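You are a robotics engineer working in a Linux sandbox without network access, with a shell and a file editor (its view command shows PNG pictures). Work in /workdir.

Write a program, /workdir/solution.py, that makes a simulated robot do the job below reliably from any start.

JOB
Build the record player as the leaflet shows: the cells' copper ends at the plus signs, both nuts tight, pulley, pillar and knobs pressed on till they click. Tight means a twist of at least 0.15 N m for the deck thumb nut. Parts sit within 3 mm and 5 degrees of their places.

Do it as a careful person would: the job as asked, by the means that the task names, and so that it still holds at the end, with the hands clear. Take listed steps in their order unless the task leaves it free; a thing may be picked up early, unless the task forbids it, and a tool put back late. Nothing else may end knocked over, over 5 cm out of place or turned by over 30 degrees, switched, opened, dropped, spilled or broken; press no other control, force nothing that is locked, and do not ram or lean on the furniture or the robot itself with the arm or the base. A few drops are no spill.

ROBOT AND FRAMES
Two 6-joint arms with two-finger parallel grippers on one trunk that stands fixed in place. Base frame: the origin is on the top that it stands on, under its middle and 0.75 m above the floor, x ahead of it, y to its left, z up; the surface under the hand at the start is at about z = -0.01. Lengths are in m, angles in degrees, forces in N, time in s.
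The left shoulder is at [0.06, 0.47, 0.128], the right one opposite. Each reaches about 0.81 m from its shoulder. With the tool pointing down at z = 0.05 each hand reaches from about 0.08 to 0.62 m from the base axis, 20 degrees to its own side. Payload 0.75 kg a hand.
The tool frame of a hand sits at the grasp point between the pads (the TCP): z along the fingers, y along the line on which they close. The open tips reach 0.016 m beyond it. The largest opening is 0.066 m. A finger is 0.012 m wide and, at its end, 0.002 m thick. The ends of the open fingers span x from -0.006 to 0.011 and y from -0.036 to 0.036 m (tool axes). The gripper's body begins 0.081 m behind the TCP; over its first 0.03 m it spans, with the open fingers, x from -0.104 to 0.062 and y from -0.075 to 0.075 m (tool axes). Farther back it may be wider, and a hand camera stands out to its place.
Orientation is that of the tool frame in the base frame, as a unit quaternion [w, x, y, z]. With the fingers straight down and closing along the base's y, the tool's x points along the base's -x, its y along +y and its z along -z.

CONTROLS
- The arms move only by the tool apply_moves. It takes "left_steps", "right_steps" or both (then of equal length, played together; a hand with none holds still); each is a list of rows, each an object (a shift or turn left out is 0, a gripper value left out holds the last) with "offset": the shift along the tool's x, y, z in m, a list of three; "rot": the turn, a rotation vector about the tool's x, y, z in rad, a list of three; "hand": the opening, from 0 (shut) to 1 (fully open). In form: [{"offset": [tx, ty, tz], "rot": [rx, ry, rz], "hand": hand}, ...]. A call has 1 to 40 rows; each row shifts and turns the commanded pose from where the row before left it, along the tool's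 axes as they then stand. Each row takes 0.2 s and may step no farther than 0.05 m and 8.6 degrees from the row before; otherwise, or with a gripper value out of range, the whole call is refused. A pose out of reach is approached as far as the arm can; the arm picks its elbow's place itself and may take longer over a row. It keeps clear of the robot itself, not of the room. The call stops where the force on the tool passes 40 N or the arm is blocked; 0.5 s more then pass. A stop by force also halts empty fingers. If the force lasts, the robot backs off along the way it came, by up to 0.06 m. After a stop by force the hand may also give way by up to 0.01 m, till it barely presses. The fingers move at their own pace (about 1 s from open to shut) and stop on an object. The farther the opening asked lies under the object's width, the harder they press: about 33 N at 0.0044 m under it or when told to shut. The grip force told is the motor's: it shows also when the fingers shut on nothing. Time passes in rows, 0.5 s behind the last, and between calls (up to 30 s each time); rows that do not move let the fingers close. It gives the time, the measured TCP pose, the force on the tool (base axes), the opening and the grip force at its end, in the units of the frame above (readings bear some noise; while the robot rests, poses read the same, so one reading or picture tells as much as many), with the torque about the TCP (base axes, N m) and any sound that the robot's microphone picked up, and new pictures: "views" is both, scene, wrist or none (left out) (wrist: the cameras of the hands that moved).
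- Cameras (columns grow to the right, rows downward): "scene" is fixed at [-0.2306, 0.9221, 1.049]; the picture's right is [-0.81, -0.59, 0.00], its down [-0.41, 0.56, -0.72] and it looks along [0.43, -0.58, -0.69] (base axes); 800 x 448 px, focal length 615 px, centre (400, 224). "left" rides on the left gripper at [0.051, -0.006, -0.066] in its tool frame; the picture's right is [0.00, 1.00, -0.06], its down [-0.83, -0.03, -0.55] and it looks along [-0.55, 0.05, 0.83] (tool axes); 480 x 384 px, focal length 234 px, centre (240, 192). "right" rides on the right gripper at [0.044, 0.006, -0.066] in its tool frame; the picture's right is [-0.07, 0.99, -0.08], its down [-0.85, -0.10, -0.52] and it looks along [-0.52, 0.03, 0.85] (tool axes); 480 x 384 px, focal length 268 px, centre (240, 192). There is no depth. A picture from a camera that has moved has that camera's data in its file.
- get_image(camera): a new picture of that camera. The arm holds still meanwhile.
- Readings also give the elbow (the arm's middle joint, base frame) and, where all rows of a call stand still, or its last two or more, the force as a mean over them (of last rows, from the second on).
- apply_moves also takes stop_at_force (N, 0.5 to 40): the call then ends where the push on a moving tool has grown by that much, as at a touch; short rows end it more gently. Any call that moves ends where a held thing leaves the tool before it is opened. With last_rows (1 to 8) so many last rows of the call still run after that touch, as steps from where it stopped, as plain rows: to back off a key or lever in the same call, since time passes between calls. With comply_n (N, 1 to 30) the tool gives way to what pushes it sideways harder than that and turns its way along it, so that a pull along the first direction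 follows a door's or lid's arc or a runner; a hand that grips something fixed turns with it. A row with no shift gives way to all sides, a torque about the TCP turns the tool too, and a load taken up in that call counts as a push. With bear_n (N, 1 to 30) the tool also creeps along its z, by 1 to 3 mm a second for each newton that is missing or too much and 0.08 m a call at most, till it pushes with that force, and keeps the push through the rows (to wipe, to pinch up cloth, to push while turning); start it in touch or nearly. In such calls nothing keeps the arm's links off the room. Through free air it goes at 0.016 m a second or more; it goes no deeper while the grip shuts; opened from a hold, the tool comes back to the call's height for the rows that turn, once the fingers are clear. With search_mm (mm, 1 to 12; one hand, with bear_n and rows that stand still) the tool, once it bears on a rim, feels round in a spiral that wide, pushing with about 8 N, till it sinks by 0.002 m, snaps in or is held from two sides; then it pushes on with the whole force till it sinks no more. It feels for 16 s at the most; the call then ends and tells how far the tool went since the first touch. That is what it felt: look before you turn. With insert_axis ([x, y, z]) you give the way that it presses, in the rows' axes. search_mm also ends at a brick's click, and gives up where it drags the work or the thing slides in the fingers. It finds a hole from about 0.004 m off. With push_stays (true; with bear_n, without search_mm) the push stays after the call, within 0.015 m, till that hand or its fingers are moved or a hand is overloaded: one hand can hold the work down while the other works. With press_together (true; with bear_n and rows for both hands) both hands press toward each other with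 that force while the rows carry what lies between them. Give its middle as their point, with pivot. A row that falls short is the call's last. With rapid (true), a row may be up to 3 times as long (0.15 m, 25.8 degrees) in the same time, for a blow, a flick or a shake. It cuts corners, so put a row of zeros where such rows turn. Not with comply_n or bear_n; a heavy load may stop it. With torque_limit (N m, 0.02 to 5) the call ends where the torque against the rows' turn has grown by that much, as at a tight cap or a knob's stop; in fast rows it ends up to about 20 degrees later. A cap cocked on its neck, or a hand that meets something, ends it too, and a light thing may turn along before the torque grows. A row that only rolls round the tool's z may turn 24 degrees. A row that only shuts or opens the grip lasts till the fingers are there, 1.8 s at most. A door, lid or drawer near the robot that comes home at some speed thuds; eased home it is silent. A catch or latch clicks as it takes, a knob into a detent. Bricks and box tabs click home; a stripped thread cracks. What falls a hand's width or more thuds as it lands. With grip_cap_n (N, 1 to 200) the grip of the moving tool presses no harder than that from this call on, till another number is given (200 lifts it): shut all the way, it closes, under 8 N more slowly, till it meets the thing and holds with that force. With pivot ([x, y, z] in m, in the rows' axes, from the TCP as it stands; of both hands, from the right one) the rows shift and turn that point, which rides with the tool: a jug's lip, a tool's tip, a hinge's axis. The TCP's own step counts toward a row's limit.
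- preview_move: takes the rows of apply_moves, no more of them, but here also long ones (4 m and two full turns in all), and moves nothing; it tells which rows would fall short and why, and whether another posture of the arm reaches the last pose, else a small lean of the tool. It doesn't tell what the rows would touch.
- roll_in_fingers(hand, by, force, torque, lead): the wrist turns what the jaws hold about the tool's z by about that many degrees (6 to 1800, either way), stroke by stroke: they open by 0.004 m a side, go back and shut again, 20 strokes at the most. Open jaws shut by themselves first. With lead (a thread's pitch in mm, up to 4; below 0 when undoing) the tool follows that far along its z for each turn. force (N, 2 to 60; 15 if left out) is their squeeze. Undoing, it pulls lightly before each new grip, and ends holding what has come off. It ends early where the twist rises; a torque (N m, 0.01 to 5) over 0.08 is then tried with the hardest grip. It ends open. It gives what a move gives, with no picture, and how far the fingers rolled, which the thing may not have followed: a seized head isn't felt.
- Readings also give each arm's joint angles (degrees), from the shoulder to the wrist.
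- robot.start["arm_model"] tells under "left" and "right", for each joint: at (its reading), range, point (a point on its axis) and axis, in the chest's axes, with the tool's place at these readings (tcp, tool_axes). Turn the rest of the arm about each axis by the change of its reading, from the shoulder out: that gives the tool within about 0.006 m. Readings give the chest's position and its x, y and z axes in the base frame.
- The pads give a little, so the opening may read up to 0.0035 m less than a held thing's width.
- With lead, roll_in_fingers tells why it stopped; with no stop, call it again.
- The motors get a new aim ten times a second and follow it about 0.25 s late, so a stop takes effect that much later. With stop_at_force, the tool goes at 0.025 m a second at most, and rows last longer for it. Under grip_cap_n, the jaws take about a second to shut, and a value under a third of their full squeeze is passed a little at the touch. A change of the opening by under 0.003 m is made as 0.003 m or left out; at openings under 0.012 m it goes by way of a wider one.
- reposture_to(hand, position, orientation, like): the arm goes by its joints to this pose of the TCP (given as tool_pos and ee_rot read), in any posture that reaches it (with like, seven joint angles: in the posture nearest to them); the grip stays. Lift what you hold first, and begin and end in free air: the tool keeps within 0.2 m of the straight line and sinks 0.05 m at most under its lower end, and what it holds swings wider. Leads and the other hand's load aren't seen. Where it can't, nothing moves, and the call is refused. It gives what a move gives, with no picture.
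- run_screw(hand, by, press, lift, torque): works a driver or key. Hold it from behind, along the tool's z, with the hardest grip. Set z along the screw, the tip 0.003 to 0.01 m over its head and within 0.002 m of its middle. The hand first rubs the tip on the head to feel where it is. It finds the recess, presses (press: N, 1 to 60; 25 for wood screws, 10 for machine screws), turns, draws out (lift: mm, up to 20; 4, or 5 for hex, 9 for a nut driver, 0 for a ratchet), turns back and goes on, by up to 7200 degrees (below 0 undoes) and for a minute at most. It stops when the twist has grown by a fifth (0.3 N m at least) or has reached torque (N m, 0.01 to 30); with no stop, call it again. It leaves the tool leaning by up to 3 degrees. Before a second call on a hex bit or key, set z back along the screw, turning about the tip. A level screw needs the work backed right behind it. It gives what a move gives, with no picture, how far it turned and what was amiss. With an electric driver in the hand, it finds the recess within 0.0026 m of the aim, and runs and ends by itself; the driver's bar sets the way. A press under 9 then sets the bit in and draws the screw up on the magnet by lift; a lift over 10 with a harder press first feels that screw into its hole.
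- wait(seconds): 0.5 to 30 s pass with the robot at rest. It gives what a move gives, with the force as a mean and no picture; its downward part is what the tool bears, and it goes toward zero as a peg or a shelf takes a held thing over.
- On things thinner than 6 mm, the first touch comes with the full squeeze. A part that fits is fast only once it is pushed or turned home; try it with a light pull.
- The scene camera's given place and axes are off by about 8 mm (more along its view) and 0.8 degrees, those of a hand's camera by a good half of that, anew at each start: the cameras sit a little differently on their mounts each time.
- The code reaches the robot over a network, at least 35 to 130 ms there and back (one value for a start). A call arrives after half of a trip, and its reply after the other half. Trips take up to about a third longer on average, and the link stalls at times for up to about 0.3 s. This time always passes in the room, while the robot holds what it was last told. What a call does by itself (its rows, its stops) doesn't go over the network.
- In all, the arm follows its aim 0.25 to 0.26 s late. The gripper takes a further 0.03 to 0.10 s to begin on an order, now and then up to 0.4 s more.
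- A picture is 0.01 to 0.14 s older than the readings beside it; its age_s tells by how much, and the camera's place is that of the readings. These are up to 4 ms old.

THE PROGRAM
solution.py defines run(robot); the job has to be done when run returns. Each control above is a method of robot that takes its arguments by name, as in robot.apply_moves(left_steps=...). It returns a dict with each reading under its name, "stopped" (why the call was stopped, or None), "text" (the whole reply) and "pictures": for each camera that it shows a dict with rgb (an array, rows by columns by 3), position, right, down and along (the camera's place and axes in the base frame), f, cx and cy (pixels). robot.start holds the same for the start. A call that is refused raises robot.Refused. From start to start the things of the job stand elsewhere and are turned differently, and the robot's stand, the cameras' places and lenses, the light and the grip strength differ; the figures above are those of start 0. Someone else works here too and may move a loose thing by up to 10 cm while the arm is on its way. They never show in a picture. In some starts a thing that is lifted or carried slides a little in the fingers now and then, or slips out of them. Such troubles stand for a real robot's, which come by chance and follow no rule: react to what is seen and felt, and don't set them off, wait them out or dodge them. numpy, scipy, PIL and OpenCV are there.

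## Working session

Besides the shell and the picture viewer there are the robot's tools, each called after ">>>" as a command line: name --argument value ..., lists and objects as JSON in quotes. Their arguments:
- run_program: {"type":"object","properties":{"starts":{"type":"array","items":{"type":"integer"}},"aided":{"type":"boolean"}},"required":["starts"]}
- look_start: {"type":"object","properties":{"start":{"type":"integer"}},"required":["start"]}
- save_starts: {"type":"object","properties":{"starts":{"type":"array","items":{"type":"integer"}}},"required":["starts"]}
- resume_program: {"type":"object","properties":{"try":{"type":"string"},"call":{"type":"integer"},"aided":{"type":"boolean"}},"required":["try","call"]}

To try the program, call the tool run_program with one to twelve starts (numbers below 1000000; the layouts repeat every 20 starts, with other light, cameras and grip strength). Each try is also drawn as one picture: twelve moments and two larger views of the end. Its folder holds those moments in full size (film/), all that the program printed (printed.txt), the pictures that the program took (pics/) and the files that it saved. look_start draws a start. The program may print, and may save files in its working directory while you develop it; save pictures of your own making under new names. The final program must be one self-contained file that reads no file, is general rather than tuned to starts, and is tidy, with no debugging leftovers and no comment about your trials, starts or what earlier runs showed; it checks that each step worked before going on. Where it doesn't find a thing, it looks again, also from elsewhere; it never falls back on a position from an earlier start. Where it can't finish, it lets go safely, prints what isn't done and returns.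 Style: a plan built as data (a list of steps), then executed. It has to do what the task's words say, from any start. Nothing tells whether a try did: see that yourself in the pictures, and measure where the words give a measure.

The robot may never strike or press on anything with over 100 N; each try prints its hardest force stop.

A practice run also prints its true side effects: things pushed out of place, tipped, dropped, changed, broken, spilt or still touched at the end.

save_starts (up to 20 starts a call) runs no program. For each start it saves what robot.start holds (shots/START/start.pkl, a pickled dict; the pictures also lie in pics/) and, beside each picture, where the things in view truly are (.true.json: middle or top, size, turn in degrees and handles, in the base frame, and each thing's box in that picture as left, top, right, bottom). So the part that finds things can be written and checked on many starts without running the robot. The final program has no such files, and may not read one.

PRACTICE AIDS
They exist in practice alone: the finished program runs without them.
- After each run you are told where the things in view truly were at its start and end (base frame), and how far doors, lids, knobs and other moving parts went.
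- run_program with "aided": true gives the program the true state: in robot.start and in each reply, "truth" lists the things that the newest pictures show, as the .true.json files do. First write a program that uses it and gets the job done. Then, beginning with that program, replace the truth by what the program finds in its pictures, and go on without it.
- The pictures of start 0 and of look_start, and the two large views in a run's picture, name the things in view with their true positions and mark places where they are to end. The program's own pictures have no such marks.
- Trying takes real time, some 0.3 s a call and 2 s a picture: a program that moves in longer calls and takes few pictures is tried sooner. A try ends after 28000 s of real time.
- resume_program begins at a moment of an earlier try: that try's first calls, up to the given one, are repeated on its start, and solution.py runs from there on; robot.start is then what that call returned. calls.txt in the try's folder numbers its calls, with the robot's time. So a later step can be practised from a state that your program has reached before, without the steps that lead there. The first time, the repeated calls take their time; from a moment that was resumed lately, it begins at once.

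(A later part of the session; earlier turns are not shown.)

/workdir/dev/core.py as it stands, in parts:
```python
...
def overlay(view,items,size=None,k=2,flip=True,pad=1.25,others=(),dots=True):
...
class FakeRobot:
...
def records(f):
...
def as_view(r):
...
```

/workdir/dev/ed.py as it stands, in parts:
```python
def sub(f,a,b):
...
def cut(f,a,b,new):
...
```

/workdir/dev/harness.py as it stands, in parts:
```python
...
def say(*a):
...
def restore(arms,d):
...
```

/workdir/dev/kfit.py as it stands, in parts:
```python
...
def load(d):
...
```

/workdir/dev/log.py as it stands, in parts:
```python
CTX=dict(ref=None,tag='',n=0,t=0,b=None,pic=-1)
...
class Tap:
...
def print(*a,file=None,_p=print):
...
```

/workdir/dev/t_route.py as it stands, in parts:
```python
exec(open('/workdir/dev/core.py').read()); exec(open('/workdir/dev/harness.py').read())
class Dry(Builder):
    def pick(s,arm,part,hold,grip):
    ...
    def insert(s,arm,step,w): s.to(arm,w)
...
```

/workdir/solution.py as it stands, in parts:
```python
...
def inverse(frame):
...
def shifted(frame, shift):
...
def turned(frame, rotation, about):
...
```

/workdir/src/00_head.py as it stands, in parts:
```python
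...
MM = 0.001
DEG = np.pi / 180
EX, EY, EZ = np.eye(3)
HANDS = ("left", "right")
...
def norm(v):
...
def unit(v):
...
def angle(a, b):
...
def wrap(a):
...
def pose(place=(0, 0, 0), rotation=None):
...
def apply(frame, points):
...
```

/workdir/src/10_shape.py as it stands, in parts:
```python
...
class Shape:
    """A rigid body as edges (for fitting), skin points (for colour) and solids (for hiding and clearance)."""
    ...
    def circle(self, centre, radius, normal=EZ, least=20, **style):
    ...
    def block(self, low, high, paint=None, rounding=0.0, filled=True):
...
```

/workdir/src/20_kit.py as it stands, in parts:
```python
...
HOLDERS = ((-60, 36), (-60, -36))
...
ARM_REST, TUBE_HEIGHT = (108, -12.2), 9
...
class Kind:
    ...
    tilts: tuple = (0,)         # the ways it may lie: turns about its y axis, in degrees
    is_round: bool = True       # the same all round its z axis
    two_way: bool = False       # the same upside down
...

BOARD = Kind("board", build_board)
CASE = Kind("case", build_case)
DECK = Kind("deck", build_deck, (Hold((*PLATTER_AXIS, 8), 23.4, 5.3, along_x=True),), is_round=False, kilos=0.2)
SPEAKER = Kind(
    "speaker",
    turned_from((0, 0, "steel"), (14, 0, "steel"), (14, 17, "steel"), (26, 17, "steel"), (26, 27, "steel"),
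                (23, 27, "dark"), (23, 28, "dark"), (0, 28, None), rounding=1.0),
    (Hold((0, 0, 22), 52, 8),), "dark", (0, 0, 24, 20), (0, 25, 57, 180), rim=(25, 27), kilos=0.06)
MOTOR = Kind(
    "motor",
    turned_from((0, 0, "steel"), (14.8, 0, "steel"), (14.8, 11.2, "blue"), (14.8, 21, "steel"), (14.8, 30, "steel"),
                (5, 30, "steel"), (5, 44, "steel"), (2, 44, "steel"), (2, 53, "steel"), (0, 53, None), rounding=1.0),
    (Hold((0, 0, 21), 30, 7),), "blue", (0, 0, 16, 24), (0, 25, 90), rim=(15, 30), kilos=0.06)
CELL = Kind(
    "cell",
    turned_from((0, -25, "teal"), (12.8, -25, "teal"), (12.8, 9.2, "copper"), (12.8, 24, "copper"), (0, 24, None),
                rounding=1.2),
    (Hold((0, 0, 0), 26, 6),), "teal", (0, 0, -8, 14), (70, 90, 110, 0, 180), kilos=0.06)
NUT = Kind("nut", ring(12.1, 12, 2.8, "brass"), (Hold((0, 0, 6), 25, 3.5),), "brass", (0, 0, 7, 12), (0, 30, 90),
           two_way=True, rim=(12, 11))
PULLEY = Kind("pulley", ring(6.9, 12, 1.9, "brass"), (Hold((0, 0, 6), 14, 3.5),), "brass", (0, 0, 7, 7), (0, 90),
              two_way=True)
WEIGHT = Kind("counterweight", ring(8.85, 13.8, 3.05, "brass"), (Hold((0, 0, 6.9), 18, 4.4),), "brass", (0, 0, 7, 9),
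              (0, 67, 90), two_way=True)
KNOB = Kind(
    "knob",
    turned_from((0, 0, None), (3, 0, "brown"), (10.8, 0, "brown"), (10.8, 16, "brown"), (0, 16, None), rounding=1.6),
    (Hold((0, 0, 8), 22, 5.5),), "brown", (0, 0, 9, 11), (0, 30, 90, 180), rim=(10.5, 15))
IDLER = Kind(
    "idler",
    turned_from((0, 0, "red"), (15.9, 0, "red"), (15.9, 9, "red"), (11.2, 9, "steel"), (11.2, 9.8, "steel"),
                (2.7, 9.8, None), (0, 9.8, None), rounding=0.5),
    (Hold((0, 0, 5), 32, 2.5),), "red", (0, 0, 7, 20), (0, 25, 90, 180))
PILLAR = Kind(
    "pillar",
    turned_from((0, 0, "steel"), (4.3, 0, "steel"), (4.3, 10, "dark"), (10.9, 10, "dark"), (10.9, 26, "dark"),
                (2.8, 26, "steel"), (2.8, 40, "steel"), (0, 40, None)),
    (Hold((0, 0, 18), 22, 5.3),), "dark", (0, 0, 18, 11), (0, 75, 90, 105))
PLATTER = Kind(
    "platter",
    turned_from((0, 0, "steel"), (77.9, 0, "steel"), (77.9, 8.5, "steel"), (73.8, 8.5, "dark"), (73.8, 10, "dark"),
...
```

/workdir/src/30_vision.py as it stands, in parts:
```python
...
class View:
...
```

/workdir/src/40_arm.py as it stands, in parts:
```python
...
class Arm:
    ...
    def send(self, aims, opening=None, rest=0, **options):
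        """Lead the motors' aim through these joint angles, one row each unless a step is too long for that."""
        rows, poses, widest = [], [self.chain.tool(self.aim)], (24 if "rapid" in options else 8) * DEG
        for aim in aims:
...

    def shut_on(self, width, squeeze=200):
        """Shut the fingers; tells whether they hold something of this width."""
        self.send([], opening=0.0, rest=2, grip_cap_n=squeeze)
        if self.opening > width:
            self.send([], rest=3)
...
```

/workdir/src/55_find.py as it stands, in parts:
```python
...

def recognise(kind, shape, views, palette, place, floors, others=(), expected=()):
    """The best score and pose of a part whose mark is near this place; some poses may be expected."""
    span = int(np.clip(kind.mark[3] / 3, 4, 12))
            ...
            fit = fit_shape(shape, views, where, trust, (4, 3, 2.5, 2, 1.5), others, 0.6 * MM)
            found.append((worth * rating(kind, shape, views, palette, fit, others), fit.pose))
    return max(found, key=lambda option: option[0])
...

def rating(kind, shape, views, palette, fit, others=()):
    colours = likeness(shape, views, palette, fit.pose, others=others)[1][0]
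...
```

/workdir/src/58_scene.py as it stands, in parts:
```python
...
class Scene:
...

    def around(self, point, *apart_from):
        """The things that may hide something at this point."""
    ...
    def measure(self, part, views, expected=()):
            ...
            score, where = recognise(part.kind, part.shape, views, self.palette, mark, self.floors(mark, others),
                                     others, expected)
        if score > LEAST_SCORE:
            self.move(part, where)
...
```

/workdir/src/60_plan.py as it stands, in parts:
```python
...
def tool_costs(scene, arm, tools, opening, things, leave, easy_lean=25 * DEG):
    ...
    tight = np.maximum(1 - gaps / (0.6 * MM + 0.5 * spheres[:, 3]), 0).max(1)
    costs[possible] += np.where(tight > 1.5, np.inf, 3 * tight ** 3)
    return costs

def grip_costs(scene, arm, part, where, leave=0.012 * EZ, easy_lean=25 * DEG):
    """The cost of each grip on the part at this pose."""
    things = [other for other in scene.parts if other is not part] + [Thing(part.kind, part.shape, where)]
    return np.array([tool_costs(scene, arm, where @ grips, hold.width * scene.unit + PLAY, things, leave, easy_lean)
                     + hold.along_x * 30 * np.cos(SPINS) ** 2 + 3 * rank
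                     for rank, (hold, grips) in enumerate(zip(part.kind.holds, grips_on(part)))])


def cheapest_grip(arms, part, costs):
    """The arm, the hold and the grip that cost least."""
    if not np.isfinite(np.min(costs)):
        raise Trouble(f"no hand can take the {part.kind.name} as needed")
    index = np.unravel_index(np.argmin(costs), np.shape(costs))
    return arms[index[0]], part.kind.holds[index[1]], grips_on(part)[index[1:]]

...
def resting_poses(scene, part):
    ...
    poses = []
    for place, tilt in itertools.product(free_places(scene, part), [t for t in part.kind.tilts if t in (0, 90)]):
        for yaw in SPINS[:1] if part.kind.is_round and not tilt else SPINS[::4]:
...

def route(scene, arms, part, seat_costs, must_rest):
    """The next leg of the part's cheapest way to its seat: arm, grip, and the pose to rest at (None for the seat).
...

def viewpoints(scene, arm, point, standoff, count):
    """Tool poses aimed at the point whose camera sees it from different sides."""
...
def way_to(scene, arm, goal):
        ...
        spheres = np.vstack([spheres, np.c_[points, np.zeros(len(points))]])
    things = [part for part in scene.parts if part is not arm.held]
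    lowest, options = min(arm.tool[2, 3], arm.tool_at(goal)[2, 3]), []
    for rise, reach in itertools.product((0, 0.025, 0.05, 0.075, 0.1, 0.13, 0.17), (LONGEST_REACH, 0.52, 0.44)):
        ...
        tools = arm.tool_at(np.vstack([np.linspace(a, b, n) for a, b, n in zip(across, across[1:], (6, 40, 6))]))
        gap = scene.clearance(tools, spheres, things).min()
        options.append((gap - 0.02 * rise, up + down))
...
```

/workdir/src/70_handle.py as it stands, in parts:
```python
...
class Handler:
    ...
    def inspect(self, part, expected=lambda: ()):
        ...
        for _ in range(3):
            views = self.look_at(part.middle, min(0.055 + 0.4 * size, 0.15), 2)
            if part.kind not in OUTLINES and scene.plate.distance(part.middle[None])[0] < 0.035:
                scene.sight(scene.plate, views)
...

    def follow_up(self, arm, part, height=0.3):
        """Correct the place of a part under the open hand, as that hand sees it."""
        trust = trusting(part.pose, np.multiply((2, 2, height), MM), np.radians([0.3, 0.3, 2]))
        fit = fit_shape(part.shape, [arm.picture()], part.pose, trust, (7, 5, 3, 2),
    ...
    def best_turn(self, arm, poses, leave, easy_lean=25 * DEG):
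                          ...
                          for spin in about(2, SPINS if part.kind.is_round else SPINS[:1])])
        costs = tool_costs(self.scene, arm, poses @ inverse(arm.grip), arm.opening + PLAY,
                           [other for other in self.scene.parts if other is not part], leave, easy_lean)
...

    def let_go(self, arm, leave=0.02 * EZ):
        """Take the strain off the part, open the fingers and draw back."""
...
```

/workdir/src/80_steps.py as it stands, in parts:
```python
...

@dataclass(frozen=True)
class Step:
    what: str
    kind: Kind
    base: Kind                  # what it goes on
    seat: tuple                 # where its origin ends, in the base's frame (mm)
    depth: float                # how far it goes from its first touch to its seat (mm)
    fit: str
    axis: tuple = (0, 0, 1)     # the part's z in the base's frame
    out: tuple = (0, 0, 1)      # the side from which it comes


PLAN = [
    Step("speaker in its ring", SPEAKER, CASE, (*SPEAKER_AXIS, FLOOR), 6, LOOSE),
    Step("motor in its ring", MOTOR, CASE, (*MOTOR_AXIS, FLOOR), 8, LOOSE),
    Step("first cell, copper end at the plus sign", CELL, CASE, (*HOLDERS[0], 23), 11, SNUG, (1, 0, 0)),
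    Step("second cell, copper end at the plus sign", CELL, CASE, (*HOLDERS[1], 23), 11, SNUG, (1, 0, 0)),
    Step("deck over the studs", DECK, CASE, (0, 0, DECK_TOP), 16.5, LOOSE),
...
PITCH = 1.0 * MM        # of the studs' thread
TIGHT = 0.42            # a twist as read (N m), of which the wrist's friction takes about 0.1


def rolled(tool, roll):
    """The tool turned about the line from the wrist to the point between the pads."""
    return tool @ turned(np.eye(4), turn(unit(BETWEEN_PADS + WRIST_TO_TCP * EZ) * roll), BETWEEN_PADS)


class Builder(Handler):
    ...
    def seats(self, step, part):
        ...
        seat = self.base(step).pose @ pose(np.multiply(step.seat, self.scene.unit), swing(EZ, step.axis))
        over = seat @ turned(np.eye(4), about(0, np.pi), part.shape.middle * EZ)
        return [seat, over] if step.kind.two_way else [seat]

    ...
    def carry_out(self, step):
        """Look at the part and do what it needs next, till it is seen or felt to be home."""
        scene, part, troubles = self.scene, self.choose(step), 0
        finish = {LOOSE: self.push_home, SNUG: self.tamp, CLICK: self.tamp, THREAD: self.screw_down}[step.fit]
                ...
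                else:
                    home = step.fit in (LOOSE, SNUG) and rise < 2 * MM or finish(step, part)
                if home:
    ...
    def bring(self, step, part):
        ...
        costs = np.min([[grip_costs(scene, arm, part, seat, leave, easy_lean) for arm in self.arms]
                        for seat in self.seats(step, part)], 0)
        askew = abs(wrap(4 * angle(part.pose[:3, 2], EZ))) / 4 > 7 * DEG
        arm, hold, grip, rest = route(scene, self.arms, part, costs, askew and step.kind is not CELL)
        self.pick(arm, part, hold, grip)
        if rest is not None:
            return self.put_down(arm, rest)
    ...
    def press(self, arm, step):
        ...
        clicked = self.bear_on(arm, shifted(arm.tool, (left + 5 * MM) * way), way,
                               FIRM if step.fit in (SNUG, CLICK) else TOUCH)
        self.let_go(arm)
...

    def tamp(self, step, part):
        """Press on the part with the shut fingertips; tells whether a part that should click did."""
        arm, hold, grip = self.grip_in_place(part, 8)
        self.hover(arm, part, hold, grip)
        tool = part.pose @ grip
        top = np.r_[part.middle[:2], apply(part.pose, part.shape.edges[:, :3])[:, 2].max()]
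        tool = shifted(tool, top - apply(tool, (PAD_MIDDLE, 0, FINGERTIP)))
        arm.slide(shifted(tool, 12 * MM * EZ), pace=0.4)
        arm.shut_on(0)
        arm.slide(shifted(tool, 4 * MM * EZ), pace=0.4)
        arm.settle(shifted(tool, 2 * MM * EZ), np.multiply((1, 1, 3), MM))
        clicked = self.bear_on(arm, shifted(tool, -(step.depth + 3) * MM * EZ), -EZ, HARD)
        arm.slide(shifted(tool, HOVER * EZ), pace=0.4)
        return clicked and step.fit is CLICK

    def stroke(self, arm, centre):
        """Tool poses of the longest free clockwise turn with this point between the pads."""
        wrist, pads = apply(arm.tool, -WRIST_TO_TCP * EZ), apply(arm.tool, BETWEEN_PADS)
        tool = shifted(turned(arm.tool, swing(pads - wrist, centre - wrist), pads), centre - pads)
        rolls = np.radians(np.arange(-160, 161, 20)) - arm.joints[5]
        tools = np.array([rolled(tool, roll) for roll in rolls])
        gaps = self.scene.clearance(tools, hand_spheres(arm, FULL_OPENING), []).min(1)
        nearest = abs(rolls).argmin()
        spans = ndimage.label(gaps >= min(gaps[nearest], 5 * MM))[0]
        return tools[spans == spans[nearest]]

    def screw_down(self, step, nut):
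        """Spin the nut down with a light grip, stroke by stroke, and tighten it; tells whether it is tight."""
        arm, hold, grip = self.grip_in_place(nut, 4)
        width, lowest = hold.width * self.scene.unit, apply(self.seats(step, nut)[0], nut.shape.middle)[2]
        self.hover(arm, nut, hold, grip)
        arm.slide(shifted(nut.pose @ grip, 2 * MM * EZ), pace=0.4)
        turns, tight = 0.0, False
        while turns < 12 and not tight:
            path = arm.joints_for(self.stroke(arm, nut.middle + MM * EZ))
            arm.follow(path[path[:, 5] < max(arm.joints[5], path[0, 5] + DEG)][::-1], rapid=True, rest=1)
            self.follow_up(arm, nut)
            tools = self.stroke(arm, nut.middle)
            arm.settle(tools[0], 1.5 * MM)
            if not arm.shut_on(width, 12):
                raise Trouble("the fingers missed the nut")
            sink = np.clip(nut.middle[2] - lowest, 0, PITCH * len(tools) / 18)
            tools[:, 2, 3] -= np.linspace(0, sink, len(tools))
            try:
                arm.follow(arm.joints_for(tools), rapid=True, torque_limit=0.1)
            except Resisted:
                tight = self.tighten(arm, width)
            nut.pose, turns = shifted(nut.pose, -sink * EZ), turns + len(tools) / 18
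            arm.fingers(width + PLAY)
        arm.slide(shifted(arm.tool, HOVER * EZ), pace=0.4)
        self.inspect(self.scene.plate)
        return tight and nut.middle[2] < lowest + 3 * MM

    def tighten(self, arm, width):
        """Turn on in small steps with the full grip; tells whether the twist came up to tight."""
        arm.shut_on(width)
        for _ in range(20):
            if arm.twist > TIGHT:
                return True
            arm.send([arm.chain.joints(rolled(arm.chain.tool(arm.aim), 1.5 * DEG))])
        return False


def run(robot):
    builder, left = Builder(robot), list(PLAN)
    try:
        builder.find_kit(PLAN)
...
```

```bash
cd /workdir && cat > tmp/e1.py <<'EOF'
import sys; sys.path.insert(0,'/workdir/dev')
from ed import *
K='src/20_kit.py'; P='src/60_plan.py'; S='src/80_steps.py'; H='src/70_handle.py'; F='src/55_find.py'; C='src/58_scene.py'
cut(K,'@dataclass(frozen=True)\nclass Hold','@dataclass(frozen=True)\nclass Kind','''@dataclass(frozen=True)
class Hold:
    """A portion of a part that the fingers can take across its axis."""
    middle: tuple
    width: float
    bite: float                 # how far the fingertips reach beyond the middle
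    axis: tuple = (0, 0, 1)
    one_way: bool = False       # the fingers close along the portion's x only
    spare: bool = False         # good only for taking the part out of a tight spot


def around_or_by_ends(low, high, width, bite):
    middle = (0, 0, (low + high) / 2)
    return Hold(middle, width, bite), Hold(middle, high - low, 4, (1, 0, 0), one_way=True, spare=True)


''')
sub(K,"    is_round: bool = True ","    rests: tuple = (0,)         # the tilts at which it may be set down\n    is_round: bool = True ")
cut(K,'BOARD = Kind(',None,'''BOARD = Kind("board", build_board)
CASE = Kind("case", build_case)
DECK = Kind("deck", build_deck, (Hold((*PLATTER_AXIS, 8), 23.4, 5.3, one_way=True),), is_round=False, kilos=0.2)
SPEAKER = Kind(
    "speaker",
    turned_from((0, 0, "steel"), (14, 0, "steel"), (14, 17, "steel"), (26, 17, "steel"), (26, 27, "steel"),
                (23, 27, "dark"), (23, 28, "dark"), (0, 28, None), rounding=1.0),
    (Hold((0, 0, 22), 52, 8),), "dark", (0, 0, 24, 20), (0, 25, 57, 180), (0, 57), rim=(25, 27), kilos=0.06)
MOTOR = Kind(
    "motor",
    turned_from((0, 0, "steel"), (14.8, 0, "steel"), (14.8, 11.2, "blue"), (14.8, 21, "steel"), (14.8, 30, "steel"),
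                (5, 30, "steel"), (5, 44, "steel"), (2, 44, "steel"), (2, 53, "steel"), (0, 53, None), rounding=1.0),
    (Hold((0, 0, 21), 30, 7), Hold((0, 0, 21), 30, 3, spare=True)), "blue", (0, 0, 16, 24), (0, 25, 90), (0, 90),
    rim=(15, 30), kilos=0.06)
CELL = Kind(
    "cell",
    turned_from((0, -25, "teal"), (12.8, -25, "teal"), (12.8, 9.2, "copper"), (12.8, 24, "copper"), (0, 24, None),
                rounding=1.2),
    around_or_by_ends(-25, 25, 26, 6), "teal", (0, 0, -8, 14), (70, 90, 110, 0, 180), (90,), kilos=0.06)
NUT = Kind("nut", ring(12.1, 12, 2.8, "brass"), around_or_by_ends(0, 12, 25, 3.5), "brass", (0, 0, 7, 12),
           (0, 30, 90), (0, 25), two_way=True, rim=(12, 11))
PULLEY = Kind("pulley", ring(6.9, 12, 1.9, "brass"), around_or_by_ends(0, 12, 14, 3.5), "brass", (0, 0, 7, 7),
              (0, 90), (0, 20, 90), two_way=True)
WEIGHT = Kind("counterweight", ring(8.85, 13.8, 3.05, "brass"), around_or_by_ends(0, 13.8, 18, 4.4), "brass",
              (0, 0, 7, 9), (0, 67, 90), (0, 90), two_way=True)
KNOB = Kind(
    "knob",
    turned_from((0, 0, None), (3, 0, "brown"), (10.8, 0, "brown"), (10.8, 16, "brown"), (0, 16, None), rounding=1.6),
    around_or_by_ends(0, 16, 22, 5.5), "brown", (0, 0, 9, 11), (0, 30, 90, 180), (0, 90), rim=(10.5, 15))
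IDLER = Kind(
    "idler",
    turned_from((0, 0, "red"), (15.9, 0, "red"), (15.9, 9, "red"), (11.2, 9, "steel"), (11.2, 9.8, "steel"),
                (2.7, 9.8, None), (0, 9.8, None), rounding=0.5),
    (Hold((0, 0, 5), 32, 2.5),), "red", (0, 0, 7, 20), (0, 25, 90, 180), (0, 90))
PILLAR = Kind(
    "pillar",
    turned_from((0, 0, "steel"), (4.3, 0, "steel"), (4.3, 10, "dark"), (10.9, 10, "dark"), (10.9, 26, "dark"),
                (2.8, 26, "steel"), (2.8, 40, "steel"), (0, 40, None)),
    (Hold((0, 0, 18), 22, 5.3), Hold((0, 0, 18), 22, 2.2, spare=True)), "dark", (0, 0, 18, 11), (0, 75, 90, 105), (90,))
PLATTER = Kind(
    "platter",
    turned_from((0, 0, "steel"), (77.9, 0, "steel"), (77.9, 8.5, "steel"), (73.8, 8.5, "dark"), (73.8, 10, "dark"),
                (18.6, 10, "steel"), (18.6, 22, "steel"), (2.5, 22, "steel"), (2.5, 25, "steel"), (0, 25, None),
                rounding=1.2),
    (Hold((0, 0, 16), 38, 3.4),), "dark", (0, 0, 10, 75), (0, 8), rim=(76, 9), kilos=0.25)
TONE_ARM = Kind("tone arm", build_tone_arm,
                (Hold((0, 0, 9), 18, 6, one_way=True), Hold((0, -35, TUBE_HEIGHT), 6, 4, (0, 1, 0))),
                "red", (0, -102, 8, 10), (0, 90, -90), (0, 25, -25, 90), is_round=False)
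STAND = Kind("pillar's stand", lambda shape: shape.block((-12, -12, 0), (12, 12, 12), "cream").circle((0, 0, 12), 5.5),
             (), "cream", (0, 0, 9, 13), is_round=False)
KINDS = (SPEAKER, MOTOR, CELL, NUT, PULLEY, WEIGHT, KNOB, IDLER, PILLAR, PLATTER, TONE_ARM, STAND)
''')
sub(P,"hold.along_x * 30 * np.cos(SPINS) ** 2 + 3 * rank","hold.one_way * 60 * np.cos(SPINS) ** 2 + 3 * rank + 5 * hold.spare")
sub(P,"[t for t in part.kind.tilts if t in (0, 90)]","part.kind.rests")
sub(P,"np.where(tight > 1.5, np.inf, 3 * tight ** 3)","np.where((gaps > -1.2 * MM - 0.2 * spheres[:, 3]).all(1), 3 * tight ** 3, np.inf)")
sub(S,"""                        for seat in self.seats(step, part)], 0)
""","""                        for seat in self.seats(step, part)], 0)
        costs[:, [hold.spare for hold in part.kind.holds]] = np.inf
""")
EOF
python3 tmp/e1.py && grep -n "along_x" src/*.py dev/*.py; time bash dev/both.sh dev/t_route.py
```

```text
0 56s spe:r14>14 mot:l21>21 cel:l4>4 nut:r0>0(r0) nut:r0>0l0>0(l0) pil:r31>29r37>53 pul:l21>21 kno:r14>14 kno:r4>4 idl:l29>29 pla:r37>37 ton:l20>45l6>20r21>21 cou:l29>35
1 42s nut:r0>0(r0) nut:r0>0l0>0(l0) kno:r8>8 kno:r21>21 pla:r8>8 ton:r10>10 cou:l0>0r0>0
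2 29s spe:r4>4 mot:r8>8 cel:l8>8 cel:l12>4 dec:l14>14 nut:r0>0(r0) nut:r0>0l4>4(l0) pil:r23>21r45>45 pul:r14>14 kno:r4>4 idl:r14>14 pla:r21>21 ton:r4>4 cou:r8>13
3 40s mot:r14>14 nut:r0>0(r0) nut:r4>4l0>0(l0) pil:r8>8 pul:r14>14 kno:r4>4 kno:r4>4 idl:r21>21 pla:r21>21 ton:r8>8 cou:l0>0r45>45
4 17s spe:r8>8 mot:r8>8 cel:l8>8 dec:l8>8 nut:r0>0(r0) nut:r0>0l8>8(l4) pil:r4>4 pul:r14>14 idl:r14>14 pla:r21>21 ton:r14>14 cou:r8>8
6 29s spe:r8>8 mot:r8>8 cel:l8>8 dec:l14>14 nut:r0>0(r0) nut:r3>12l11>14l4>4(l0) pil:r4>4 pul:r8>8 kno:r4>4 kno:r4>4 idl:r14>14 pla:r14>14 ton:r4>4 cou:r14>14
9 19s spe:r8>8 cel:l4>4 cel:l10>0 dec:l4>4 nut:r0>0(r0) nut:r0>0l4>4(l0) pil:r4>4 kno:r21>21 idl:r4>4 pla:r14>14 ton:r4>4
12 31s spe:r4>4 mot:r8>8 cel:l4>4 dec:l8>8 nut:r0>0(r0) nut:r0>0l4>4(l0) pil:r4>4 pul:r8>8 kno:r4>4 kno:r37>53 idl:r14>14 pla:r13>14 cou:r8>8
13 17s mot:r8>8 cel:l4>4 cel:r8>8 dec:l8>8 nut:r0>0(r0) nut:r8>8l0>0(l0) pul:r8>8 kno:r4>4 idl:r14>14 pla:r14>14 ton:r8>8 cou:r8>8
14 20s nut:r0>0(r0) nut:r0>0l0>0(l0) kno:r8>8 idl:r4>4 pla:r14>14 cou:r8>8
16 42s spe:r4>4 cel:l4>4 dec:l4>4 nut:r0>0(r0) nut:r0>0l8>8(l4) pil:r4>8r45>45 pul:r4>4 kno:r45>45 idl:r8>8 pla:r21>21 ton:r4>4 cou:r4>4
18 83s spe:r6>4r4>4r4>4r4>4 mot:r8>8 cel:r11>8 cel:l0>0r21>21 dec:l45>45 nut:r0>0l4>4(l0) nut:r0>0(r0) pil:r21>21 pul:r14>14 kno:r8>2l45>45 kno:r8>8l14>14 idl:r8>8 pla:r8>8 ton:l8>8 cou:l0!!
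real	3m36.725s
user	7m9.592s
sys	0m1.116s
```

```bash
cd /workdir && cat > tmp/e2.py <<'EOF'
import sys; sys.path.insert(0,'/workdir/dev')
from ed import *
K='src/20_kit.py'; P='src/60_plan.py'; S='src/80_steps.py'; H='src/70_handle.py'; F='src/55_find.py'; C='src/58_scene.py'
cut(P,'def grip_costs','def cheapest_grip','''def grip_costs(scene, arm, part, where, leave=0.012 * EZ, easy_lean=25 * DEG):
    """The cost of each grip on the part at this pose."""
    things = [other for other in scene.parts if other is not part] + [Thing(part.kind, part.shape, where)]
    tools = where @ grips_on(part)
    costs = np.full(tools.shape[:3], np.inf)
    for rank, hold in enumerate(part.kind.holds):
        spins = hold.one_way * abs(np.cos(SPINS)) < (0.1 if hold.spare else 0.8)
        costs[rank][:, spins] = (
            tool_costs(scene, arm, tools[rank][:, spins], hold.width * scene.unit + PLAY, things, leave, easy_lean)
            + 30 * hold.one_way * np.cos(SPINS[spins]) ** 2 + 3 * rank + 5 * hold.spare)
    return costs


''')
cut(P,'def route','def viewpoints','''def is_askew(part, where):
    """Whether a part at this pose is too slanted to go straight to its seat."""
    return part.kind is not CELL and abs(wrap(4 * angle(where[:3, 2], EZ))) / 4 > 7 * DEG


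def route(scene, arms, part, seat_costs):
    """The next leg of the part's cheapest way to its seat: arm, hold, grip and the pose to rest at (None for the seat).

    `seat_costs` holds the cost of each grip at the seat, for each arm.
    """
    def any_spin(costs):
        return costs.min(-1, keepdims=True) if part.kind.is_round else costs

    here = np.array([grip_costs(scene, arm, part, part.pose) for arm in arms])
    options = [(here + any_spin(seat_costs) + 20 * is_askew(part, part.pose), None)]
    if options[0][0].min() > REGRIP_COST + 1:
        poses = resting_poses(scene, part)
        regrips = REGRIP_COST * np.array([1 + is_askew(part, where) for where in poses])
        there = any_spin(np.array([[grip_costs(scene, arm, part, where) for arm in arms] for where in poses]))
        flat = there.reshape(len(poses), -1)
        onward = (flat + any_spin(seat_costs).ravel()).min(1) + regrips
        onward = np.minimum(onward, [((flat + costs).min(1) + onward).min() for costs in flat] + regrips)
        options += [(here + costs + rest, where) for costs, rest, where in zip(there, onward, poses)]
    costs, where = min(options, key=lambda option: option[0].min())
    return *cheapest_grip(arms, part, costs), where


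''')
cut(S,"        askew = abs(","        self.pick(arm, part, hold, grip)\n        if rest","        arm, hold, grip, rest = route(scene, self.arms, part, costs)\n")
EOF
python3 tmp/e2.py; cat > tmp/t1.py <<'EOF'
src=open('/workdir/dev/t_route.py').read().split('for st in')[0]; exec(src)
st=18
rb=FakeRobot(st); b=Dry.__new__(Dry); b.arms=A=[Arm(rb,h) for h in HANDS]; sc=b.scene=restore(A,pickle.load(open(f'/workdir/tmp/scene{st}.pkl','rb')))
for step in PLAN[:-1]:
    part=b.choose(step); part.pose=b.seats(step,part)[0]; sc.built.append(part)
step=PLAN[-1]; part=b.choose(step); print(part.pose); print(b.seats(step,part)[0])
_cg=cheapest_grip
def cheapest_grip(a,p,c):
    i=np.unravel_index(np.argmin(c),np.shape(c)); print('cost',np.min(c),i,PITCHES[i[2]]/DEG,SPINS[i[3]]/DEG); return _cg(a,p,c)
_r=route
def route(sc,A,p,c):
    print('seat',c.min((2,3))); r=_r(sc,A,p,c); print(r[3]); return r
b.s=''
try:
    for k in range(3):
        if b.bring(step,part): break
finally: print(b.s)
EOF
time python3 tmp/t1.py 2>&1 | tail -40
```

```text
[[ 0.   -1.    0.09  0.18]
 [ 0.    0.09  1.    0.12]
 [-1.   -0.    0.    0.01]
 [ 0.    0.    0.    1.  ]]
[[-0.23  0.   -0.97  0.37]
 [ 0.97 -0.   -0.23  0.08]
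 [-0.   -1.    0.    0.08]
 [ 0.    0.    0.    1.  ]]
seat [[0.    inf]
 [0.99  inf]]
cost 20.00592484978225 (np.int64(0), np.int64(1), np.int64(6), np.int64(9)) -180.0 90.0
[[-0.    0.34 -0.94  0.28]
 [-0.   -0.94 -0.34 -0.03]
 [-1.    0.    0.    0.02]
 [ 0.    0.    0.    1.  ]]
l0
Traceback (most recent call last):
  File "/workdir/tmp/t1.py", line 16, in <module>
    if b.bring(step,part): break
       ~~~~~~~^^^^^^^^^^^
  File "/workdir/src/80_steps.py", line 122, in bring
    return self.put_down(arm, rest)
           ~~~~~~~~~~~~~^^^^^^^^^^^
  File "<string>", line 6, in put_down
  File "/workdir/src/70_handle.py", line 136, in best_turn
    raise Trouble(f"the hand cannot bring the {part.kind.name} there")
Trouble: the hand cannot bring the counterweight there
real	0m5.855s
user	0m6.066s
sys	0m0.113s
```

```bash
cd /workdir && cat > tmp/e3.py <<'EOF'
import sys; sys.path.insert(0,'/workdir/dev')
from ed import *
K='src/20_kit.py'; P='src/60_plan.py'; S='src/80_steps.py'; H='src/70_handle.py'; F='src/55_find.py'; C='src/58_scene.py'
sub(P,"""        return costs.min(-1, keepdims=True) if part.kind.is_round else costs
""","""        all_round = np.array([part.kind.is_round and not hold.one_way for hold in part.kind.holds])
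        return np.where(all_round[:, None, None], costs.min(-1, keepdims=True), costs)
""")
EOF
python3 tmp/e3.py; python3 tmp/t1.py 2>&1 | tail -3; grep -v "^      c\|^    [gsf]" runs/018_start12/out.txt | cut -c1-150 | sed -n '1,70p'
```

```text
cost 0.003553634663033942 (np.int64(0), np.int64(0), np.int64(20), np.int64(18)) -90.0 180.0
None
l0>0l0>0
STEP 4 deck over the studs call 2 t 1.6 real 0
  measure deck  0.75 moved [-0.2 -0.2 0.3] tilt 0 pic 1
  picked left lean 8 off [-1.1 0.0 -0.9] w 21.8/22.0 33N
  IN pecks 1 at [-0.6 -0.6 -3.1] lean 8
  bore 7.0  went 0.1 left 17.4 F 8
  measure deck  0.71 moved [2.2 -1.3 -4.0] tilt 4 pic 6
  picked left lean 14 off [-0.8 -0.0 0.7] w 21.8/22.0 33N
  IN pecks 1 at [-1.0 0.4 -6.1] lean 12
  bore 7.0  went 9.0 left 5.5 F 11
  measure deck  0.68 moved [0.6 0.2 -0.3] tilt 0 pic 11
  rise 0.3
  truth deck [0.0 0.0 62.7] tilt 0 yaw -93.0 case [0.416, 0.002] -92.0
STEP 9 first knob pressed on call 62 t 97.3 real 158
  measure knob  0.49 moved [-0.5 -0.1 0.8] tilt 0 pic 13
  picked right lean 0 off [0.7 -0.0 -0.7] w 19.2/20.7 33N
  IN pecks 1 at [-0.1 -0.0 -5.5] lean 0
   TEXT heard: snap
  bore 30.0 click went 4.2 left 3.8 F 19
STEP 10 second knob pressed on call 90 t 154.9 real 248
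  measure knob FAILED 0.09 moved [0.0 0.0 0.0] tilt 90 pic 18
  find_again knob True moved [0.2 0.1 1.1] pic 22
  measure knob FAILED 0.23 moved [0.0 0.0 0.0] tilt 90 pic 24
  find_again knob True moved [0.1 0.1 0.1] pic 28
  measure knob  0.35 moved [-0.3 -0.6 0.8] tilt 90 pic 30
  picked right lean 38 off [-0.9 0.0 -0.5] w 18.9/20.7 33N
  IN pecks 3 at [-1.2 0.3 -4.3] lean 53
   TEXT heard: snap
  bore 30.0 click went 4.0 left 5.2 F 23
```

```bash
cd /workdir && cat > tmp/t2.py <<'EOF'
exec(open('/workdir/dev/core.py').read())
R=records('/workdir/runs/018_start12/views.pkl')
def darkness(view,sh,where,end,sign):
    centre=np.array([0,0,end])*sh.unit
    facing=-sign*unit(view.pose[:3,3]-apply(where,centre))@where[:3,2]
    sp=about(2,np.arange(12)*np.pi/6)[:,:,0]
    g=lambda r: sample(view.rgb,view.project(apply(where,centre+r*MM*sp))[None])[0].mean(-1)
    return facing,np.log((np.median(g(6))+3)/(np.percentile(g(1.3),30)+3))
ims=[]
for pics,ref in (((12,13,14),15),(range(17,32),32)):
    r=R[ref]; sh=KNOB.build(Shape(r['unit']/MM))
    where=min([p for n,p in r['parts'] if n=='knob'],key=lambda p:norm(p[:3,3]-R[ref-1]['tool'][:3,3]))
    for i in pics:
        v=as_view(R[i]); print(i,np.array(darkness(v,sh,where,0,1)),np.array(darkness(v,sh,where,16,-1)))
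        v.rgb=(255*(v.rgb/255)**.7).astype(np.uint8); ims.append(overlay(v,[(sh,where)],130,dots=False))
mont(ims,9,'/workdir/tmp/a.png')
EOF
python3 tmp/t2.py
```

```text
12 [-0.96 -0.16] [ 0.95 -0.03]
13 [-0.85  0.2 ] [ 0.82 -0.01]
14 [-0.93 -0.28] [0.91 0.01]
17 [-0.35 -0.09] [0.26 0.02]
18 [0.44 1.56] [-0.52  0.07]
19 [0.15 0.27] [-0.21 -0.07]
20 [0.21 0.35] [-0.27  0.17]
21 [-0.47 -0.08] [0.42 0.06]
22 [-0.04  0.13] [-0.02 -0.01]
23 [-0.25  0.08] [ 0.15 -0.08]
24 [0.31 1.28] [-0.4   0.01]
25 [0.13 0.13] [-0.2   0.04]
26 [-0.47 -0.3 ] [0.42 0.  ]
27 [-0.27  0.09] [0.21 0.04]
28 [0.21 0.28] [-0.27  0.15]
29 [0.26 0.62] [-0.35 -0.08]
30 [-0.57  0.  ] [ 0.5  -0.04]
31 [-0.18 -0.23] [0.06 0.02]
```

View /workdir/tmp/a.png

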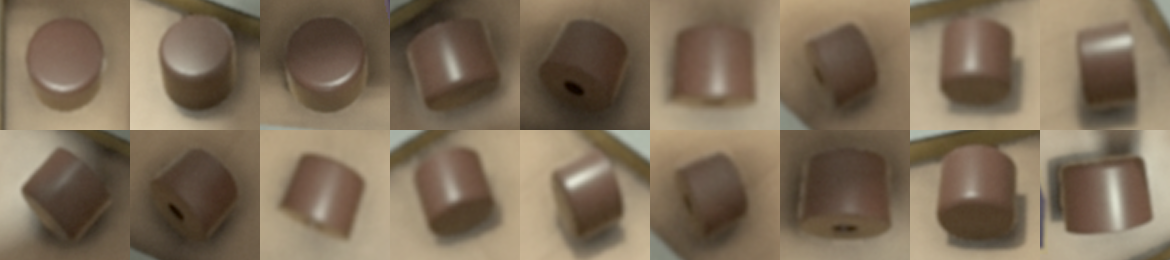

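```bash
cd /workdir && cat > tmp/e4.py <<'EOF'
import sys; sys.path.insert(0,'/workdir/dev')
from ed import *
K='src/20_kit.py'; P='src/60_plan.py'; S='src/80_steps.py'; H='src/70_handle.py'; F='src/55_find.py'; C='src/58_scene.py'
sub(F,'''def recognise(kind, shape, views, palette, place, floors, others=(), expected=()):
    """The best score and pose of a part whose mark is near this place; some poses may be expected."""''',
'''def recognise(kind, shape, views, palette, place, floors, others=(), expected=()):
    """The best score and pose of a part whose mark is near this place; a part seen before has expected poses."""''')
sub(F,"rating(kind, shape, views, palette, fit, others), fit.pose))","rating(kind, shape, views, palette, fit, others, bool(expected)), fit.pose))")
cut(F,'def rating','STEEL = ','''def rating(kind, shape, views, palette, fit, others, seen_before):
    colours = likeness(shape, views, palette, fit.pose, others=others)[1][0]
    beyond = np.mean([spill(kind, shape, view, palette, fit.pose) for view in views])
    return fit.support * np.sqrt(max(colours - (0.4 if kind.paint == "dark" else 1) * beyond,
                                     0.45 * colours * seen_before))


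def upside_down(shape, where):
    return where @ turned(np.eye(4), about(0, np.pi), shape.middle * EZ)


def bore_at_foot(shape, views, where):
    """The pose of a knob, turned over if its bore shows as a dark spot on the other end."""
    def brightness(view, centre, radius):
        points = centre + radius * about(2, SPINS[::3])[:, :, 0]
        return sample(view.rgb, view.project(apply(where, points))[None]).mean(-1) + 3

    evidence = 0.0
    for view, (centre, sign) in itertools.product(views, ((0 * EZ, 1), (2 * shape.middle * EZ, -1))):
        facing = sign * unit(apply(where, centre) - view.pose[:3, 3]) @ where[:3, 2]
        darker = np.median(brightness(view, centre, 6 * MM)) / np.percentile(brightness(view, centre, 1.3 * MM), 30)
        evidence += sign * max(facing - 0.2, 0) * np.clip(4 * np.log(darker) - 1, -1, 2)
    return where if evidence >= 0 else upside_down(shape, where)


''')
sub(C,"""                                     others, expected)
""","""                                     others, [part.pose, *expected])
            if part.kind is KNOB:
                where = bore_at_foot(part.shape, views, where)
""")
sub(H,"""            views = self.look_at(part.middle, min(0.055 + 0.4 * size, 0.15), 2)
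""","""            sides = 4 if part.kind is KNOB and part.pose[2, 2] < 0.9 else 2
            views = self.look_at(part.middle, min(0.055 + 0.4 * size, 0.15), sides)
""")
sub(H,"def follow_up(self, arm, part, height=0.3):","def follow_up(self, arm, part):")
sub(H,"(2, 2, height)","(2, 2, 0.3)")
sub(S,"""        over = seat @ turned(np.eye(4), about(0, np.pi), part.shape.middle * EZ)
        return [seat, over] if""","""        return [seat, upside_down(part.shape, seat)] if""")
sub(S,"scene, part, troubles = self.scene, self.choose(step), 0","scene, part = self.scene, self.choose(step)")
sub(S,"(*HOLDERS[0], 23)","(*HOLDERS[0], 22.3)"); sub(S,"(*HOLDERS[1], 23)","(*HOLDERS[1], 22.3)")
sub(S,"rise < 2 * MM or","rise < 1.8 * MM or")
sub(S,"FIRM if step.fit in (SNUG, CLICK) else TOUCH)","{CLICK: FIRM, SNUG: 2 * TOUCH}.get(step.fit, TOUCH))")
cut(S,'    def tamp','    def stroke','''    def tamp(self, step, part):
        """Press on the part with the shut fingertips, crosswise if it lies; tells whether it clicked as it should."""
        def top_of(where):
            return np.r_[apply(where, part.shape.middle)[:2], apply(where, part.shape.edges[:, :3])[:, 2].max()]

        def touching(rotation, gap=0.0):
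            return pose(top_of(part.pose) + gap * EZ - rotation @ (PAD_MIDDLE, 0, FINGERTIP), rotation)

        rotations = leaning(SPINS, PITCHES[abs(PITCHES) < 40 * DEG, None]).reshape(-1, 3, 3)
        tools = np.array([touching(rotation) for rotation in rotations])
        costs = [tool_costs(self.scene, arm, tools, 0, self.scene.all_but(part), HOVER * EZ, 8 * DEG)
                 + 20 * (rotations[:, :, 0] @ part.pose[:3, 2]) ** 2 for arm in self.arms]
        hand, index = cheapest(costs, f"no hand can press on the {part.kind.name}")
        arm, rotation = self.arms[hand], rotations[index]
        self.travel(arm, touching(rotation, 15 * MM), opening=0.045)
        self.follow_up(arm, part)
        arm.shut_on(0)
        arm.slide(touching(rotation, 5 * MM), pace=0.4)
        arm.settle(touching(rotation, 2.5 * MM), np.multiply((1, 1, 3), MM))
        rise = (top_of(part.pose) - top_of(self.seats(step, part)[0]))[2]
        beyond, push = (3 * MM, HARD) if step.fit is CLICK else (1.5 * MM, FIRM)
        clicked = self.bear_on(arm, touching(rotation, -rise - beyond), -EZ, push)
        arm.slide(shifted(arm.tool, HOVER * EZ), pace=0.4)
        return clicked and step.fit is CLICK

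''')
cut(S,'    def screw_down','\n\ndef run','''    def screw_down(self, step, nut):
        """Run the nut down stroke by stroke, and tighten it; tells whether it is tight."""
        arm, hold, grip = self.grip_in_place(nut, 4)
        width, lowest = hold.width * self.scene.unit, apply(self.seats(step, nut)[0], nut.shape.middle)[2]
        self.hover(arm, nut, hold, grip)
        arm.slide(shifted(nut.pose @ grip, 2 * MM * EZ), pace=0.4)
        turns, tight, idle_twists = 0.0, False, [IDLE_TWIST]
        for _ in range(16):
            path = arm.joints_for(self.stroke(arm, nut.middle + 2 * MM * EZ))
            arm.follow(path[path[:, 5] < max(arm.joints[5], path[0, 5] + DEG)][::-1], rapid=True, rest=1)
            self.follow_up(arm, nut)
            tools = self.stroke(arm, nut.middle + MM * EZ)
            arm.settle(tools[0], 1.5 * MM)
            if not arm.shut_on(width):
                raise Trouble("the fingers missed the nut")
            left, start = nut.middle[2] - lowest, arm.joints[5]
            tools[:, 2, 3] -= np.linspace(0, np.clip(left, 0, PITCH * len(tools) / 18), len(tools))
            try:
                arm.follow(arm.joints_for(tools), rapid=bool(left > 2.2 * MM), torque_limit=0.15)
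                resisted = arm.twist > np.median(idle_twists) + 0.1
            except Resisted:
                resisted = True
            if resisted:
                tight = self.tighten(arm, np.median(idle_twists))
            else:
                idle_twists.append(arm.twist)
            turns += (arm.joints[5] - start) / (2 * np.pi)
            nut.pose = shifted(nut.pose, -np.clip(PITCH * (arm.joints[5] - start) / (2 * np.pi), 0, max(left, 0)) * EZ)
            arm.creep(arm.tool)
            arm.fingers(width + PLAY)
            if tight or turns > 10:
                break
        arm.slide(shifted(arm.tool, HOVER * EZ), pace=0.4)
        self.inspect(self.scene.plate)
        return tight and nut.middle[2] < lowest + 2.5 * MM

    def tighten(self, arm, idle_twist):
        """Turn on in small steps; tells whether the twist came up to tight, or stayed near it as the pads slid."""
        twists = []
        while len(twists) < 14 and arm.aim[5] < JOINT_HIGH[5] - DEG:
            arm.send([arm.chain.joints(rolled(arm.chain.tool(arm.aim), DEG))])
            twists.append(arm.twist - idle_twist)
            if min(twists[-2:]) > 1.6 * TIGHT and len(twists) > 1:
                return True
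        return len(twists) > 5 and np.median(twists[-5:]) > 1.2 * TIGHT
''')
cut(S,'TIGHT = 0.42','\n\n\ndef rolled','''TIGHT = 0.15            # N m
IDLE_TWIST = 0.12       # what the wrist's own friction adds to a twist, till it is measured''')
sub(P,'''def cheapest_grip(arms, part, costs):
    """The arm, the hold and the grip that cost least."""
    if not np.isfinite(np.min(costs)):
        raise Trouble(f"no hand can take the {part.kind.name} as needed")
    index = np.unravel_index(np.argmin(costs), np.shape(costs))
''','''def cheapest(costs, complaint):
    if not np.isfinite(np.min(costs)):
        raise Trouble(complaint)
    return np.unravel_index(np.argmin(costs), np.shape(costs))


def cheapest_grip(arms, part, costs):
    """The arm, the hold and the grip that cost least."""
    index = cheapest(costs, f"no hand can take the {part.kind.name} as needed")
''')
sub(P,"things = [other for other in scene.parts if other is not part] + [","things = scene.all_but(part) + [")
sub(P,"""    things = [part for part in scene.parts if part is not arm.held]
""","")
sub(P,"gap = scene.clearance(tools, spheres, things).min()","gap = scene.clearance(tools, spheres, scene.all_but(arm.held)).min()")
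sub(C,"    def around(self","""    def all_but(self, part):
        return [other for other in self.parts if other is not part]

    def around(self""")
cut(H,"        costs = tool_costs(self.scene, arm, poses @","    def let_go",'''        costs = tool_costs(self.scene, arm, poses @ inverse(arm.grip), arm.opening + PLAY, self.scene.all_but(part),
                           leave, easy_lean)
        return poses[cheapest(costs, f"the hand cannot bring the {part.kind.name} there")]

''')
sub('src/40_arm.py','(24 if "rapid" in options else 8)','(24 if options.get("rapid") else 8)')
cut('src/40_arm.py','    def shut_on','        if self.opening > width','''    def shut_on(self, width):
        """Shut the fingers; tells whether they hold something of this width."""
        self.send([], opening=0.0, rest=2)
''')
EOF
python3 tmp/e4.py; cat > body.py <<'EOF'
_run=run
def run(robot): _run(Tap(robot)); say('END call',CTX['n'],'t',CTX['t'])
EOF
bash dev/build.sh dev/harness.py dev/log.py body.py; python3 -m pyflakes solution.py 2>&1 | head; cat src/50_calibrate.py | head -5; grep -n "grip_cap" runs/018_start12/calls.txt | head -2 | cut -c1-300
```

```text
python3.13: No module named pyflakes
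# ---------------------------------------------------------------------------
# Calibration: where the cameras sit, and how far the joints' readings are off
# ---------------------------------------------------------------------------

def finger_edges(opening):
```

```bash
cd /workdir && cat > dev/t_mock.py <<'EOF'
exec(open('/workdir/dev/core.py').read()); exec(open('/workdir/dev/harness.py').read())
def send(s,aims,opening=None,rest=0,**k):
    if len(aims): s.aim=np.array(aims[-1]); s.joints=s.aim+s.sag(s.aim)
    if opening is not None: s.opening=opening or 0.06
    s.torque=np.array([0,0,.5]) if 'torque_limit' in k and not k['rapid'] else s.torque
Arm.send=send; Arm.confirm_aim=lambda s:0; Arm.picture=lambda s:None; Arm.shut_on=lambda s,w:setattr(s,'opening',w) or True
Handler.follow_up=lambda *a:0; Handler.check_grip=lambda *a:0; Scene.sight=lambda *a,**k:True; Scene.measure=lambda *a:True
_t=Builder.tamp
def tamp(s,st,p): _t(s,st,p); return True
Builder.tamp=tamp
_p=Builder.press
def press(s,arm,st):
    p=arm.held; r=_p(s,arm,st); p.pose=shifted(s.seats(st,p)[0],(0 if st.fit is LOOSE else .005)*EZ); return r
Builder.press=press
st=int(sys.argv[1]); b=Builder(FakeRobot(st)); b.scene=restore(b.arms,pickle.load(open(f'/workdir/tmp/scene{st}.pkl','rb')))
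for s in PLAN: t=time.time(); b.carry_out(s); print(s.what,'%.0f'%(time.time()-t),end='; ')
EOF
python3 dev/t_mock.py 4
```

```text
speaker in its ring 1; motor in its ring 1; first cell, copper end at the plus sign 1; second cell, copper end at the plus sign 1; deck over the studs 1; first nut tight 2; second nut tight: no hand can take the nut as needed; looking again
second nut tight: no hand can take the nut as needed; looking again
second nut tight: no hand can take the nut as needed; looking again
second nut tight: no hand can take the nut as needed; looking again
second nut tight: no hand can take the nut as needed; looking again
second nut tight: no hand can take the nut as needed; looking again
second nut tight: no hand can take the nut as needed; looking again
second nut tight: no hand can take the nut as needed; looking again
second nut tight: no hand can take the nut as needed; looking again
second nut tight: no hand can take the nut as needed; looking again
second nut tight: no hand can take the nut as needed; looking again
second nut tight: no hand can take the nut as needed; looking again
second nut tight: no hand can take the nut as needed; looking againTraceback (most recent call last):
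  File "/workdir/dev/t_mock.py", line 16, in <module>
    for s in PLAN: t=time.time(); b.carry_out(s); print(s.what,'%.0f'%(time.time()-t),end='; ')
                                  ~~~~~~~~~~~^^^
  File "/workdir/src/80_steps.py", line 110, in carry_out
    raise Trouble(f"the {step.kind.name} would not go home")
Trouble: the nut would not go home
```

>>> run_program --starts '[5,7,8,10,11,15,17,19,0,2,13,18]' --aided true

```text
start 5: the simulator could not run this start; take another

start 7: the simulator could not run this start; take another

start 8: the simulator could not run this start; take another

start 10: the simulator could not run this start; take another

start 11: the program ran to its end; ended at 1186 s after 565 calls; force stops 0; side effects: none; picture: runs/019_start11/film.png
truly, at the start (base frame, m): record player case middle [0.41, 0.043, 0.034], turned -96.0 degrees; turntable motor middle [0.2, -0.139, 0.029], turned -98.0 degrees; small loudspeaker middle [0.125, -0.217, 0.006], turned -109.0 degrees; baby cell middle [0.147, 0.124, 0.004], turned 138.0 degrees; baby cell middle [0.148, 0.075, 0.004], turned 61.0 degrees; deck plate middle [0.396, 0.318, 0.028], turned 172.0 degrees; idler wheel middle [0.267, -0.225, 0.008], turned -104.0 degrees; turntable platter middle [0.398, -0.208, 0.016], turned -75.0 degrees; tone arm middle [0.278, 0.033, 0.012], turned 172.0 degrees; counterweight middle [0.291, 0.149, 0.012], turned 17.0 degrees; deck thumb nut middle [0.315, -0.397, -0.002], turned -51.0 degrees; deck thumb nut middle [0.455, -0.362, 0.009], turned 113.0 degrees; motor pulley middle [0.279, -0.14, 0.009], turned -98.0 degrees; tone arm pillar middle [0.293, -0.263, 0.023], turned 153.0 degrees; push-on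 control cap middle [0.15, -0.353, 0.011], turned 36.0 degrees; push-on control cap middle [0.273, -0.338, 0.011], turned 100.0 degrees
truly, at the end (base frame, m): record player case middle [0.41, 0.042, 0.034], turned -95.0 degrees; turntable motor middle [0.469, -0.023, 0.039], turned -153.0 degrees; deck plate middle [0.411, 0.042, 0.065], turned -95.0 degrees; idler wheel middle [0.267, -0.225, 0.008], turned -104.0 degrees; turntable platter middle [0.399, -0.263, 0.016], turned -72.0 degrees; tone arm middle [0.278, 0.033, 0.012], turned 172.0 degrees; counterweight middle [0.291, 0.149, 0.012], turned 17.0 degrees; deck thumb nut middle [0.501, 0.148, 0.066], turned 116.0 degrees; deck thumb nut middle [0.32, -0.069, 0.059], turned -57.0 degrees; motor pulley middle [0.279, -0.14, 0.009], turned -98.0 degrees; tone arm pillar middle [0.294, -0.263, 0.023], turned 153.0 degrees; push-on control cap middle [0.15, -0.353, 0.011], turned 36.0 degrees; push-on control cap middle [0.273, -0.338, 0.011], turned 100.0 degrees

start 15: the simulator could not run this start; take another

start 17: the simulator could not run this start; take another

start 19: the simulator could not run this start; take another

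start 0: the simulator could not run this start; take another

start 2: the simulator could not run this start; take another

start 13: the simulator could not run this start; take another

start 18: the simulator could not run this start; take another
```

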